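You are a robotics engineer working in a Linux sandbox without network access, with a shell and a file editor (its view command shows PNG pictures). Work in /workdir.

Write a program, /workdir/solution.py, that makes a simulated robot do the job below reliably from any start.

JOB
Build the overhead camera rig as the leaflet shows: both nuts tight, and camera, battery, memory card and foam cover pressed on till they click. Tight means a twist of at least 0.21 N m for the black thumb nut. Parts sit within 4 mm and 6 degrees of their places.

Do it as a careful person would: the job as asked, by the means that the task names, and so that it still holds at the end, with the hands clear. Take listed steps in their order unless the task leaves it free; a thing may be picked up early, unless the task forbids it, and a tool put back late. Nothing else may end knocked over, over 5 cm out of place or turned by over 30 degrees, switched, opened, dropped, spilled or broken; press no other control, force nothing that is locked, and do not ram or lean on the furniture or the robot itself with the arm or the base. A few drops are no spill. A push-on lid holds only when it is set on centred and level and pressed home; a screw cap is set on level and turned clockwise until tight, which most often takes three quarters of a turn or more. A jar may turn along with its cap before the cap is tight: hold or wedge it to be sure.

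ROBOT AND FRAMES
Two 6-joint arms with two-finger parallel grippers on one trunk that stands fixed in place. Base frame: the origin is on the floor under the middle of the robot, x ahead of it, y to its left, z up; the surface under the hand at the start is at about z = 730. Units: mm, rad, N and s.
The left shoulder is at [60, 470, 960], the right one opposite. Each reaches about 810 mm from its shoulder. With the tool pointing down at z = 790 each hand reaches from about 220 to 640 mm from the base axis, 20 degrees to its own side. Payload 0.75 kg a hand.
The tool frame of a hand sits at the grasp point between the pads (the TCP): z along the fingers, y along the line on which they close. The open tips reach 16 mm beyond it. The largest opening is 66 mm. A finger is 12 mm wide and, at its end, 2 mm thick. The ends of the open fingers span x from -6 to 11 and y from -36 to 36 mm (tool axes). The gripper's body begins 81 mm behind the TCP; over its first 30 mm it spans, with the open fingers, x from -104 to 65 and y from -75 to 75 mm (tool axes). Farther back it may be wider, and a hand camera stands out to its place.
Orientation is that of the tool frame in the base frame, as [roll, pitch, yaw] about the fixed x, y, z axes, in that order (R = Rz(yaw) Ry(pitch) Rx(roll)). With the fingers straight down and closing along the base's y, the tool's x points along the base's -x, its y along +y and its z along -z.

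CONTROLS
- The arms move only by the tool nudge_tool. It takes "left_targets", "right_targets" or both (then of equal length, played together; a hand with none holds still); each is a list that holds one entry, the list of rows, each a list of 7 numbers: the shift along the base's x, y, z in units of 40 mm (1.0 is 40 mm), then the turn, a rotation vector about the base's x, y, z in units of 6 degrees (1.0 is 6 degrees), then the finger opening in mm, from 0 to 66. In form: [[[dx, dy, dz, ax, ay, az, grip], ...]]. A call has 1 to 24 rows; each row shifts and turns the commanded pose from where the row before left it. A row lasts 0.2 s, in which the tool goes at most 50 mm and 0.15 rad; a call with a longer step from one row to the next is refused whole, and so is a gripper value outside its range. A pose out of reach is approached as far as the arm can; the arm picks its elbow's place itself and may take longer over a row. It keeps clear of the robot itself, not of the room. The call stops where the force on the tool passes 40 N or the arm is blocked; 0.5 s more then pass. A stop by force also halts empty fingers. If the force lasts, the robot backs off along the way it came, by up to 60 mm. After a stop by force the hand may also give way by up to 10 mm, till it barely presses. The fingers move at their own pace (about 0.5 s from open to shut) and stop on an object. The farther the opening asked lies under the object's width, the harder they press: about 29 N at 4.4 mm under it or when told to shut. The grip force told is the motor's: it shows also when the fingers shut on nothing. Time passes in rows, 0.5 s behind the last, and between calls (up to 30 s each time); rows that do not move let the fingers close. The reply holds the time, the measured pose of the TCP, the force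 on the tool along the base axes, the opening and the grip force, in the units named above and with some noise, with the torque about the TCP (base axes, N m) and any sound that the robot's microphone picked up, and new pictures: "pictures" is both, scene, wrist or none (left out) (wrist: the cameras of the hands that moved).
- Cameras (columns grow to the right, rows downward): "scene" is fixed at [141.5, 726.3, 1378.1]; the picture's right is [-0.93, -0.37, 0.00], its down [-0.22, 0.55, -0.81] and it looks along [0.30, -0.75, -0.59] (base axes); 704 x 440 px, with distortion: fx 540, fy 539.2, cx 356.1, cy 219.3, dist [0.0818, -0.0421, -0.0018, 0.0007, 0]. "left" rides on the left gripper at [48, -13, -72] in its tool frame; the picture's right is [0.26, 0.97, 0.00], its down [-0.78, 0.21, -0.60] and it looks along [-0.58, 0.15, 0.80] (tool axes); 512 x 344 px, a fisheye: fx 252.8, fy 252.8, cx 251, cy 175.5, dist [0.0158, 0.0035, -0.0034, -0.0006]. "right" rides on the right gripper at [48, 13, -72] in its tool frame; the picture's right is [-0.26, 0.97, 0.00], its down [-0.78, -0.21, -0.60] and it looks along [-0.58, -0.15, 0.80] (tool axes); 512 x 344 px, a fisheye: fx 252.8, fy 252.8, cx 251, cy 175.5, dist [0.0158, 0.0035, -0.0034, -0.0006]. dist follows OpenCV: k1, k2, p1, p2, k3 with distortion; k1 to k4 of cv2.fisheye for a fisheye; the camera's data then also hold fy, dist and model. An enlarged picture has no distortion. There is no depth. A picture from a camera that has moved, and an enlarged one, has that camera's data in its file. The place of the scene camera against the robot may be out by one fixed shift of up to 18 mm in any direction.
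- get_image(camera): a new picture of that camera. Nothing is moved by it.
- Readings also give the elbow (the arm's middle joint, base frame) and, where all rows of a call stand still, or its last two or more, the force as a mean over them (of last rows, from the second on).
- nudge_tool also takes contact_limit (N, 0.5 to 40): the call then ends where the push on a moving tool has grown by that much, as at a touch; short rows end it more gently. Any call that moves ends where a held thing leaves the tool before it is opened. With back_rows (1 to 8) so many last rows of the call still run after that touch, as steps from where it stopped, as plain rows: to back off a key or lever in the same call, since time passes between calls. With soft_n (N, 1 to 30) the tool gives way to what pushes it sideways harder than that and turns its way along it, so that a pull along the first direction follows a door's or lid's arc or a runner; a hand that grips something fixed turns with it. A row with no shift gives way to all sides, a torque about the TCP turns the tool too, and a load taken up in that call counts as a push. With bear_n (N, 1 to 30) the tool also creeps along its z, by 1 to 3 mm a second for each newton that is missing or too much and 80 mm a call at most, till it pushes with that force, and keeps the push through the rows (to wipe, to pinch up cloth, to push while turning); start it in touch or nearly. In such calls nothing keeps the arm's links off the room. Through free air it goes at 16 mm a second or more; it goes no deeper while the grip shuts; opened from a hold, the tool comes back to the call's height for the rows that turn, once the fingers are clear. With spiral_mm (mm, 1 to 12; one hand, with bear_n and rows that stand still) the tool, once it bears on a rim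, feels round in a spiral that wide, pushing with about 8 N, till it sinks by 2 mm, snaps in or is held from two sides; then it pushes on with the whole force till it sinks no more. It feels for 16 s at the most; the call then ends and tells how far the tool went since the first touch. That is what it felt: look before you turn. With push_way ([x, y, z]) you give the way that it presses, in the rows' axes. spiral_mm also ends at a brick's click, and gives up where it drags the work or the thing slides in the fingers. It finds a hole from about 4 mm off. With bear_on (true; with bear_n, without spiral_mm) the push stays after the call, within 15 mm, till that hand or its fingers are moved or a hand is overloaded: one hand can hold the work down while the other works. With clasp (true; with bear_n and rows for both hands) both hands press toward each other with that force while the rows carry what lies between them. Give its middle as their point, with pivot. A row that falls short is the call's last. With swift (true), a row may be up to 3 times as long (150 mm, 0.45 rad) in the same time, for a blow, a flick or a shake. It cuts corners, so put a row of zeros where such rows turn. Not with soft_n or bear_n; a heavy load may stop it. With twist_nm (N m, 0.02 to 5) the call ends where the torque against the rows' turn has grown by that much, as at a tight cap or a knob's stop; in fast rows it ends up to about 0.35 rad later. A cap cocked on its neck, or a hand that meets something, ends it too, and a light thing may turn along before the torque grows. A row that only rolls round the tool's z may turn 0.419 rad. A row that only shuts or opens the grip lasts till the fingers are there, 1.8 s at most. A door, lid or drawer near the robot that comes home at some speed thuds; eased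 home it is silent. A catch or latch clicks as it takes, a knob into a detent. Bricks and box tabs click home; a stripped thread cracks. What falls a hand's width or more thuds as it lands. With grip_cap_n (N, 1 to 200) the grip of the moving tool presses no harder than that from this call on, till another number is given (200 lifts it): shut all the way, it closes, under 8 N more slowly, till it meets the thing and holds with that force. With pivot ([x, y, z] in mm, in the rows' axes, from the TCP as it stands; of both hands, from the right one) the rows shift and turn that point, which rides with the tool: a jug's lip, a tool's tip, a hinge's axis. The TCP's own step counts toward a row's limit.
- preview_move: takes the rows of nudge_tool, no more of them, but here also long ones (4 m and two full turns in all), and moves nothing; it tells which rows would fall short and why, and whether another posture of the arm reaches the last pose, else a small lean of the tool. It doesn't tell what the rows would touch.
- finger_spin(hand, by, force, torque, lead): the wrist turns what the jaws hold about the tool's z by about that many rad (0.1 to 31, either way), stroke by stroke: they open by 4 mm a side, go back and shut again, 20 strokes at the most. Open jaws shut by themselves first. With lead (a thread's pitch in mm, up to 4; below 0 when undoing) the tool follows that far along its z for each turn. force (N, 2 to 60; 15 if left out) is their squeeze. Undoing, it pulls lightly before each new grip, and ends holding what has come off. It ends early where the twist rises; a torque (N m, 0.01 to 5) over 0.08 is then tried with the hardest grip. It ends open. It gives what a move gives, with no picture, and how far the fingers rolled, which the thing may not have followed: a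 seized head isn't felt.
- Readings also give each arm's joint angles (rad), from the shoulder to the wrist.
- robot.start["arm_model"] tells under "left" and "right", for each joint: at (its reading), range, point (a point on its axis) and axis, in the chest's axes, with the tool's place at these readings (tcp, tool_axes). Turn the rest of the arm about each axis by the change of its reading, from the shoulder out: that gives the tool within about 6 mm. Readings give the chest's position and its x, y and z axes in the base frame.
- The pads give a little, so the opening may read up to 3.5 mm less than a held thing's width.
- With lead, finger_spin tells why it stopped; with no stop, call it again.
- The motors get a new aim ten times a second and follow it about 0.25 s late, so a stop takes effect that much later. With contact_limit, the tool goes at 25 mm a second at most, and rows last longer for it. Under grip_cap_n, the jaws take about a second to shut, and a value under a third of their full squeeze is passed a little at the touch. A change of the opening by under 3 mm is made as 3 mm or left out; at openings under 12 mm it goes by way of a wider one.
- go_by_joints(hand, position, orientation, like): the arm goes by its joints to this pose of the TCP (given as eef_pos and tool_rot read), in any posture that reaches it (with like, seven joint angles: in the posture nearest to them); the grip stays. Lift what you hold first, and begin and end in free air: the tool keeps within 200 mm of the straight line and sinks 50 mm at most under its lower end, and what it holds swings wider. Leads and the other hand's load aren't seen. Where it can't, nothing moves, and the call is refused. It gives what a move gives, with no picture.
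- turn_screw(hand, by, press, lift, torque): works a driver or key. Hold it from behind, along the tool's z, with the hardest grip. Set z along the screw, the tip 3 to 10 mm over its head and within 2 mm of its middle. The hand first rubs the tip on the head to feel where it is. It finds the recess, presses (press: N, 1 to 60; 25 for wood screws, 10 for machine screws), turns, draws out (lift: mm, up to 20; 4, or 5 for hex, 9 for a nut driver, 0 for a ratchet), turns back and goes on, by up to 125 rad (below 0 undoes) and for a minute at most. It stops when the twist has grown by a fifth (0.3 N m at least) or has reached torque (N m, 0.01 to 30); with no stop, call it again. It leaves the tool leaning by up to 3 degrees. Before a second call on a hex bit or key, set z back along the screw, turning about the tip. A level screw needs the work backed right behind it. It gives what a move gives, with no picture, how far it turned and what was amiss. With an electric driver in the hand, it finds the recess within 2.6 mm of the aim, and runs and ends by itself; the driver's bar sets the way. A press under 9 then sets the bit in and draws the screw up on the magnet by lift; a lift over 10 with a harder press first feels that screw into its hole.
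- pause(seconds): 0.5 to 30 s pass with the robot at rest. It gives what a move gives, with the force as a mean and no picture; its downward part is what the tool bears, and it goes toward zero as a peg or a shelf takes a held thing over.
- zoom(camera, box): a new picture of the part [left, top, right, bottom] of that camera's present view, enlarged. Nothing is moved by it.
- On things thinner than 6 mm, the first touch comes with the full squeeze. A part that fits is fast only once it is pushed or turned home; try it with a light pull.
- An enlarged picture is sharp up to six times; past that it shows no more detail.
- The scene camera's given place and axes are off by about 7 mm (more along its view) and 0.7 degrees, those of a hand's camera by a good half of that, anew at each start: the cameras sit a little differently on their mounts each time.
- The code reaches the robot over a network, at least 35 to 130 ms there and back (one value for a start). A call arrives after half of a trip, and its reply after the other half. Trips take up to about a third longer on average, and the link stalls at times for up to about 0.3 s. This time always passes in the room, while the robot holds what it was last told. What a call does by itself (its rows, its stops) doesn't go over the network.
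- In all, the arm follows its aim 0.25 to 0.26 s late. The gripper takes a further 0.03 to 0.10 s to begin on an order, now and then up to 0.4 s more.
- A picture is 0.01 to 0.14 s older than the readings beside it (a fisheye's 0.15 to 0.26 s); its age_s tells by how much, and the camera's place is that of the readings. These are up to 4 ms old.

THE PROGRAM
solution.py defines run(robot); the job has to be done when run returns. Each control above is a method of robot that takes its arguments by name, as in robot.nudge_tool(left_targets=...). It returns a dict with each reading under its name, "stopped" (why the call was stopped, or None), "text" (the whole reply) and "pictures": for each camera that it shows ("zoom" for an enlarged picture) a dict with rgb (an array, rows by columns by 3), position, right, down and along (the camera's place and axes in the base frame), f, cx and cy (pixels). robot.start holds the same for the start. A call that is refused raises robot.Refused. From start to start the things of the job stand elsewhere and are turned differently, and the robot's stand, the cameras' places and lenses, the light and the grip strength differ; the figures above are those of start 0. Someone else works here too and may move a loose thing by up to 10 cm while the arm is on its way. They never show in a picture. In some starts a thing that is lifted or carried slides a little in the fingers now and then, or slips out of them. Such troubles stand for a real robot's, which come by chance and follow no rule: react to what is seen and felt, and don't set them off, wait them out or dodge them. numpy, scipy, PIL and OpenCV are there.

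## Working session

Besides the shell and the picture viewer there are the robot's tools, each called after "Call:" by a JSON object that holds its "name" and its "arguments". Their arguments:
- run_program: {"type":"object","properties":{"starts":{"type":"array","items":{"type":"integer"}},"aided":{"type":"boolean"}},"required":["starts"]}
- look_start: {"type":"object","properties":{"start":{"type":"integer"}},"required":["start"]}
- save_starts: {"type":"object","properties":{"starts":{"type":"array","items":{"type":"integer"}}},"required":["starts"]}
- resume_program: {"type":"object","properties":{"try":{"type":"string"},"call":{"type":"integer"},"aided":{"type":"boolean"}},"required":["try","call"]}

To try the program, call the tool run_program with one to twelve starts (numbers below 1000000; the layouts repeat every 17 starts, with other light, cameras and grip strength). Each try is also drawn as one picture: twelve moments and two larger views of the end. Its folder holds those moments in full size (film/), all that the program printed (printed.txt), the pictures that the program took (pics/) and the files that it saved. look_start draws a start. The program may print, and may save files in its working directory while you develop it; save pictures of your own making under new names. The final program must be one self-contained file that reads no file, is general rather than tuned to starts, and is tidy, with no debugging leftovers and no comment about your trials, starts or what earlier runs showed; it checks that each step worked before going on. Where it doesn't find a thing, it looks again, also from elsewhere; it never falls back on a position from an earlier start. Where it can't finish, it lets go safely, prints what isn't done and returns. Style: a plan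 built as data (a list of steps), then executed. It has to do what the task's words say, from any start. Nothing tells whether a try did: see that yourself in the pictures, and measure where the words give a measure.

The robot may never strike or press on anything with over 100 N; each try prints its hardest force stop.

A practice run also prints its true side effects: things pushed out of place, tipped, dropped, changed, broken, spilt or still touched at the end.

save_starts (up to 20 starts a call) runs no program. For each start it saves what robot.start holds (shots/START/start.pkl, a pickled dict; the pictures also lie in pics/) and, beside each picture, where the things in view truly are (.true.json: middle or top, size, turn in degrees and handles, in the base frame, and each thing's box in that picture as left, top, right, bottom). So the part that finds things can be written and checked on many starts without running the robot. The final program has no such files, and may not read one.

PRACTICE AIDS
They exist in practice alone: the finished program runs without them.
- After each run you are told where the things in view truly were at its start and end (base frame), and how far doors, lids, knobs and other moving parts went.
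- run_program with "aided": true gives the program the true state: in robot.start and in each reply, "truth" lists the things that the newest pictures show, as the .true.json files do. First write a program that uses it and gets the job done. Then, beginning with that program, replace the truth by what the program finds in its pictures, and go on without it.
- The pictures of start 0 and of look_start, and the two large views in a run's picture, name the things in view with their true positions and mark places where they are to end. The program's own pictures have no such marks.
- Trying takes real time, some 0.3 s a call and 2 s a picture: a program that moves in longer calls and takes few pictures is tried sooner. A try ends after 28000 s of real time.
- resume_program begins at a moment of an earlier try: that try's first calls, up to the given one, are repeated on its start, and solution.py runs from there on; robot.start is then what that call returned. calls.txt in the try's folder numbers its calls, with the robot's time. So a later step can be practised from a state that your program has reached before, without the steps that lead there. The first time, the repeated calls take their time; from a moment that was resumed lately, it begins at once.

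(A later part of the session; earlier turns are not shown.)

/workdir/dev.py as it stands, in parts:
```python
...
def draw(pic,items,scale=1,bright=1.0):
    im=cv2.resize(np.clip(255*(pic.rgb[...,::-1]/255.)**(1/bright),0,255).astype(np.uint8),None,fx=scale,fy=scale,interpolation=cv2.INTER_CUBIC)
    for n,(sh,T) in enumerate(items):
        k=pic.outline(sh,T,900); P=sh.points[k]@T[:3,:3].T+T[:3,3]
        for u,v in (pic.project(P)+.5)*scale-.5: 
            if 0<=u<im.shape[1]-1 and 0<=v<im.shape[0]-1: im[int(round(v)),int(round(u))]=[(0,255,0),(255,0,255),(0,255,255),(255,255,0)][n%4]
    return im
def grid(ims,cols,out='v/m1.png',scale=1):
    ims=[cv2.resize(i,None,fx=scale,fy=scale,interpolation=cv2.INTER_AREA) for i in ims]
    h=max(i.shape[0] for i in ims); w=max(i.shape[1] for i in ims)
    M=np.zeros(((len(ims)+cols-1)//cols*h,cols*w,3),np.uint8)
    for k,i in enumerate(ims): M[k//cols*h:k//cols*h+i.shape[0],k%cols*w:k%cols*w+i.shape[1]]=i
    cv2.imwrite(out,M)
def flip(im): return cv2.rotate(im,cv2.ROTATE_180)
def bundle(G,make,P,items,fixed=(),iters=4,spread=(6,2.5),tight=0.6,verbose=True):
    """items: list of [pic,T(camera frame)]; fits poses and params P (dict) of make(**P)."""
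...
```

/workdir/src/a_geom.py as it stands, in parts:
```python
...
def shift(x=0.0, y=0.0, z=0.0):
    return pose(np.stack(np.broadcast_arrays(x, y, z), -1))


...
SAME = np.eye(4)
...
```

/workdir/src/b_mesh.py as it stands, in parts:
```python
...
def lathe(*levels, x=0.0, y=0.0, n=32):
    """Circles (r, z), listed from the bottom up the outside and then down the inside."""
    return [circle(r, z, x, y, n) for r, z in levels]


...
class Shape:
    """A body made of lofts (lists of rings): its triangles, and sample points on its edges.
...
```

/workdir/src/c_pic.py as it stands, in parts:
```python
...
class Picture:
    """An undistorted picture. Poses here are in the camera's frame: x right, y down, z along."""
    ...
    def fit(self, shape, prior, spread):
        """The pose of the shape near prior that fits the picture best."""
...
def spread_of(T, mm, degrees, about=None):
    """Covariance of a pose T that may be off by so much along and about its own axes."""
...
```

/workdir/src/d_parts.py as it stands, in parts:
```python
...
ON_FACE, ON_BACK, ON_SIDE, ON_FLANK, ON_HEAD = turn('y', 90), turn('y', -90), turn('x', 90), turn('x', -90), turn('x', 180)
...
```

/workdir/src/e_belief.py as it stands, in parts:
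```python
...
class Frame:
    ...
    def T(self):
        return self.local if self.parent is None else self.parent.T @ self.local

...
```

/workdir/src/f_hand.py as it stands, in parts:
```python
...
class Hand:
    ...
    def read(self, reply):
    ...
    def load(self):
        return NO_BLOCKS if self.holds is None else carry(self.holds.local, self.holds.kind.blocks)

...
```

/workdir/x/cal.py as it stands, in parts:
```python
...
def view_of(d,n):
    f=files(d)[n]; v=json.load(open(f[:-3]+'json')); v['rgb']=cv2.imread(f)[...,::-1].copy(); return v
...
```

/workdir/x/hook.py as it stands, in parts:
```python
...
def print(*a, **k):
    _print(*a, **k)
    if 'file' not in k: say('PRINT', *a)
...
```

View /workdir/v/m1.png

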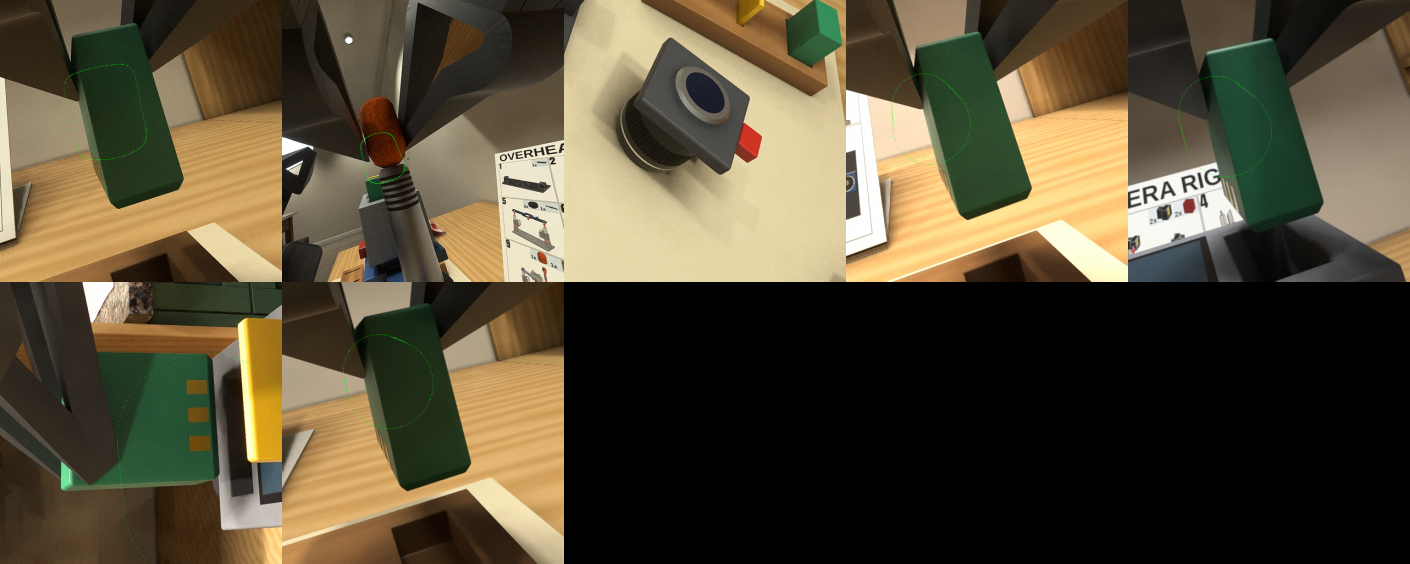

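```bash
cd /workdir && grep -n "def view_of" -A10 x/cal.py; cat > x/t_foam.py <<'E'
exec(open('x/cal.py').read())
import re
def views(run,name):
    rows=pickle.load(open(run+'/rows.pkl','rb'))
    return {r[0]:[T for k,T in r[3].items() if k.startswith(name)] for r in rows if r[1]=='view'}
items=[]
for run in ['runs/046_start113','runs/046_start112','runs/046_start117','runs/046_start120','runs/046_start121']:
    V=views(run,'foam')
    log=open(run+'/log.txt').read().split('STEP 20')[1]
    calls=[int(c) for c in re.findall(r'#(\d+) +look . foam cover 0\.\d\d \([0-9.,]*\)\n',log)]
    for c in calls: items.append((run,c,Picture(view_of(run,c)),V[c][0]))
def make(rh=10.5,r0=15,z1=3,r1=16.5,z2=26,r2=16.5,r3=12,H=34.7): return Shape(lathe((rh,14),(rh,0),(r0,0),(r1,z1),(r2,z2),(r3,H),(0,H)),rough=0.4)
its=[[p,T@(shift(z=34.7)@ON_HEAD if c in (957,959) else SAME)] for r,c,p,T in items]
P=bundle(G,make,dict(rh=10.5,r0=15,z1=3,r1=16.5,z2=26,r2=16.5,r3=12,H=34.7),its,fixed=('r1',),iters=8,spread=(2,2))
S=make(**P)
grid([flip(draw(i[0],[(S,i[1])])) for i in its],4,scale=0.7)
E
./py x/t_foam.py
```

```text
6:def view_of(d,n):
7-    f=files(d)[n]; v=json.load(open(f[:-3]+'json')); v['rgb']=cv2.imread(f)[...,::-1].copy(); return v
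8-class Replay:
9-    Refused=KeyError
10-    def __init__(s,d,cls):
11-        s.d=d; s.w=state(d,0,cls); s.w.robot=s; s.R=pickle.load(open(d+'/rows.pkl','rb'))
12-    def zoom(s,camera,box):
13-        h=getattr(s.w,camera); f,m,_=h.optics; b=np.array(box,float)
14-        if b[2]-b[0]>=339 or s.n<5: return {'pictures':{'zoom':view_of(s.d,s.n)}}
15-        c=np.array([[b[0],b[1]],[b[2],b[3]],[b[0],b[3]],[b[2],b[1]]])-m; r=norm(c,1)[:,None]; xy=np.tan(r/f)*c/r
16-        best=view_of(s.d,s.n)
rh=11.00, r0=14.99, z1=2.85, z2=27.51, r2=16.55, r3=12.49, H=35.45 | scores [0.91 0.88 0.82 0.82 0.81 0.81 0.8  0.8  0.83 0.83 0.8  0.79]
```

View /workdir/v/m1.png

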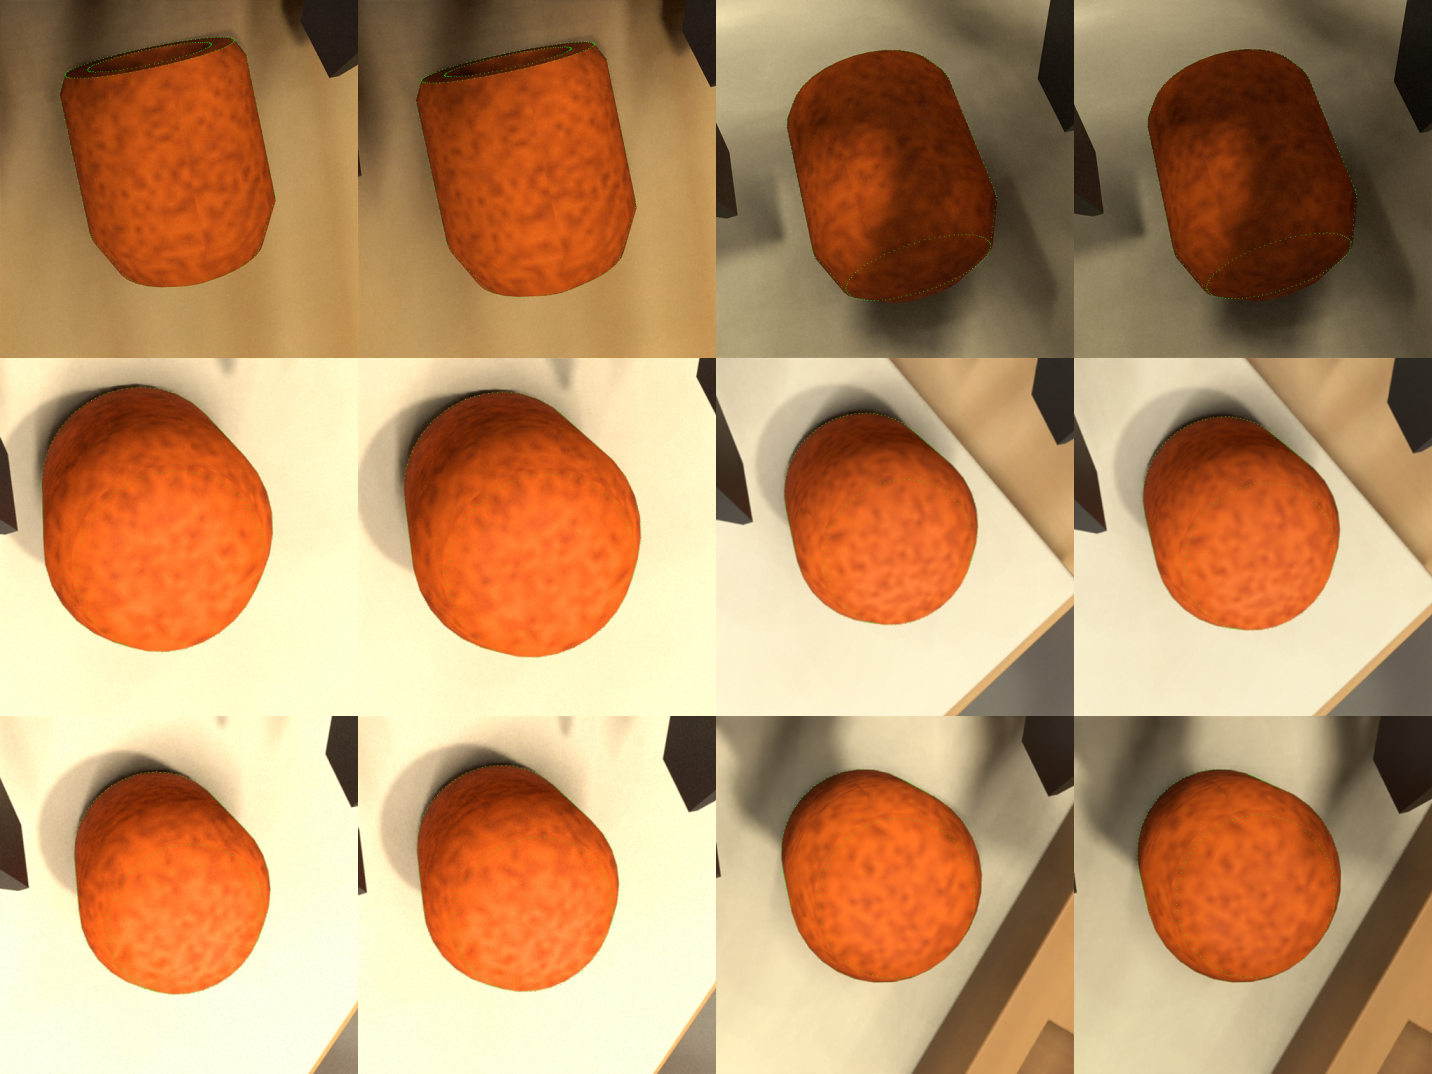

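```bash
cd /workdir && cat > x/ed2.py <<'E'
s=open('x/t_foam.py').read()
s=s[:s.index('def make')]+'''
def make(rh=11,r0=15,z1=2.85,r1=16.5,z2=27.5,r3=13,z3=34.3,r4=10.5,z4=35.8,H=37): return Shape(lathe((rh,14),(rh,0),(r0,0),(r1,z1),(r1,z2),(r3,z3),(r4,z4),(0,H)),rough=0.4)
its=[[p,T@(shift(z=34.7)@ON_HEAD if c in (957,959) else SAME)] for r,c,p,T in items]
P=bundle(G,make,dict(rh=11,r0=15,z1=2.85,r1=16.5,z2=27.5,r3=13,z3=34.3,r4=10.5,z4=35.8,H=37),its,fixed=('r1','r4'),iters=8,spread=(2,2))
S=make(**P)
for p,T,_ in its:
    print([round(p.fit(S,T@tw,spread_of(T@tw,1.5,1.5)).score,2) for tw in (SAME,shift(z=35.5)@ON_HEAD)])
p=Picture(view_of('runs/046_start113',35)); T=views('runs/046_start113','foam')
'''
open('x/t_foam.py','w').write(s)
E
./py x/ed2.py; ./py x/t_foam.py
```

```text
rh=11.00, r0=14.99, z1=3.08, z2=28.01, r3=12.99, z3=35.08, z4=36.37, H=37.00 | scores [0.92 0.89 0.85 0.86 0.9  0.9  0.86 0.86 0.88 0.88 0.87 0.87]
[np.float64(0.92), np.float64(0.69)]
[np.float64(0.89), np.float64(0.69)]
[np.float64(0.85), np.float64(0.57)]
[np.float64(0.86), np.float64(0.55)]
[np.float64(0.9), np.float64(0.63)]
[np.float64(0.9), np.float64(0.64)]
[np.float64(0.86), np.float64(0.61)]
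[np.float64(0.86), np.float64(0.61)]
[np.float64(0.88), np.float64(0.65)]
[np.float64(0.89), np.float64(0.66)]
[np.float64(0.88), np.float64(0.62)]
[np.float64(0.87), np.float64(0.63)]
```

```bash
cd /workdir && ls shots | tr '\n' ' '; ./py -c "
import json,glob
for s in ('11','16'):
  for f in glob.glob('shots/%s/pics/*scene.true.json'%s):
    d=json.load(open(f)); d=d if isinstance(d,list) else d.get('things',d)
    for t in d:
        if 'foam' in str(t) or 'nut' in str(t) or 'diffuser' in str(t): print(s,t)
"; cat py; cat build.py; cat x/t7.py | head -60
```

```text
0 1 10 11 12 13 14 15 16 2 3 4 5 6 7 8 9 11 {'name': 'diffuser', 'centre': [411.0, 338.0, 778.0], 'size': [4.0, 48.0, 64.0], 'yaw': -90.0, 'tilt': 1, 'foot_top_z': [746.0, 810.0], 'box': [285, 314, 302, 330]}
11 {'name': 'diffuser', 'centre': [411.0, 288.0, 778.0], 'size': [4.0, 48.0, 64.0], 'yaw': -90.0, 'tilt': 1, 'foot_top_z': [746.0, 810.0], 'box': [295, 299, 312, 315]}
11 {'name': 'black thumb nut', 'centre': [342.0, -160.0, 750.0], 'size': [30.0, 30.0, 16.0], 'yaw': -172.0, 'tilt': 0, 'foot_top_z': [742.0, 758.0], 'box': [394, 210, 403, 218]}
11 {'name': 'black thumb nut', 'centre': [370.0, -275.0, 750.0], 'size': [30.0, 30.0, 16.0], 'yaw': 27.0, 'tilt': 0, 'foot_top_z': [742.0, 758.0], 'box': [402, 183, 411, 192]}
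16 {'name': 'diffuser', 'centre': [403.0, 324.0, 778.0], 'size': [4.0, 48.0, 64.0], 'yaw': -89.0, 'tilt': 1, 'foot_top_z': [746.0, 810.0], 'box': [265, 288, 282, 305]}
16 {'name': 'diffuser', 'centre': [404.0, 274.0, 778.0], 'size': [4.0, 48.0, 64.0], 'yaw': -89.0, 'tilt': 1, 'foot_top_z': [746.0, 810.0], 'box': [277, 275, 294, 292]}
16 {'name': 'black thumb nut', 'centre': [367.0, -457.0, 738.0], 'size': [30.0, 30.0, 16.0], 'yaw': 13.0, 'tilt': 180, 'foot_top_z': [730.0, 746.0], 'box': [431, 145, 440, 153]}
16 {'name': 'black thumb nut', 'centre': [341.0, -191.0, 750.0], 'size': [30.0, 30.0, 16.0], 'yaw': -115.0, 'tilt': 0, 'foot_top_z': [742.0, 758.0], 'box': [394, 193, 403, 202]}
#!/bin/bash
cd /workdir; PYTHONPATH=$PYTHONPATH:/workdir OPENBLAS_NUM_THREADS=1 exec python3 "$@"
"""./py build.py [extra files...]: solution.py = src/*.py + extras"""
import glob,sys
open('solution.py','w').write(''.join(open(f).read() for f in sorted(glob.glob('src/*.py')))+''.join('\n\n'+open(f).read() for f in sys.argv[1:]))
compile(open('solution.py').read(),'solution.py','exec')
exec(open('x/rp.py').read())
FOAMXY={2:(68,-325),11:(-142,-405)}
def world(s,cls,drag=(0,0)):
    class Rb: start=pickle.load(open('shots/%d/start.pkl'%s,'rb')); Refused=KeyError
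    w=cls(Rb()); TR=[true_pose(t) for t in truth(s)]
    for t in w.things[1:]:
        k=[i for i,(kind,T) in enumerate(TR) if kind is t.kind]
        if k: T=TR.pop(k[0])[1]; t.put(None,T@turn('z',180*(t.kind is FOOT and abs(yaw_of(T))>90)),.5,.3); t.known=True
    w.lay_out_kit()
    for t in w.things:
        if not t.known: t.put(None,w.board.T@shift(*(FOAMXY.get(s,(-150,-360)) if t.kind is FOAM else (60,-390))),.5,.3); t.known=True
    w.foot.local=shift(*drag)@w.foot.local
    return w
def tilt(g): z=g[:3,2]; return int(round(np.degrees(np.arccos(np.clip(-z[2],-1,1)))*np.sign(-g[2,0]+1e-9)))
if __name__=='__main__':
  for a in sys.argv[1:]:
    s,*d=map(int,a.split(',')); w=world(s,Planner,d or (0,0)); names={'foot':w.foot}; out=[]; t0=time.time()
    for st in PLAN:
        T=names[st.base].T@st.place; best=None
        cands=[t for t in w.things if t.kind is st.kind and not t.built]
        lasts=[h for hand in w.hands for h in w.placed(w.grasps(hand,cands[0]),cands[0],shift(z=st.short)@T,st.depth+10-st.short)]
        for t in cands[:1]:
            rise=40 if t.parent is not None else 25
            firsts=[h for hand in w.hands for h in w.placed(w.grasps(hand,t),t,t.T,rise)]
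            d=[(f.cost+l.cost,f,l) for f in firsts for l in lasts if f.hand is l.hand and np.array_equal(f.grasp,l.grasp)]
            c,f,l=min(d,key=lambda e:e[0],default=(np.inf,None,None))
            b,(give,take,air)=w.regrasp(t,firsts,lasts,c)
            if give.cost<np.inf: txt='%s%d%s%s%d %.1f'%(give.hand.side[0],tilt(give.grasp),'~' if air else '_',take.hand.side[0],tilt(take.grasp),b)
            elif f: txt='%s%d %.1f'%(f.hand.side[0],tilt(f.grasp),c)
            else: txt='NONE(%d,%d)'%(len(firsts),len(lasts))
        out.append(''.join(x[0] for x in st.name.split())+':'+txt)
        t.put(names[st.base],T,.3,.3); t.built=True; names[st.name]=t
    print(a,'%.0fs'%(time.time()-t0),' | '.join(out),flush=True)
```

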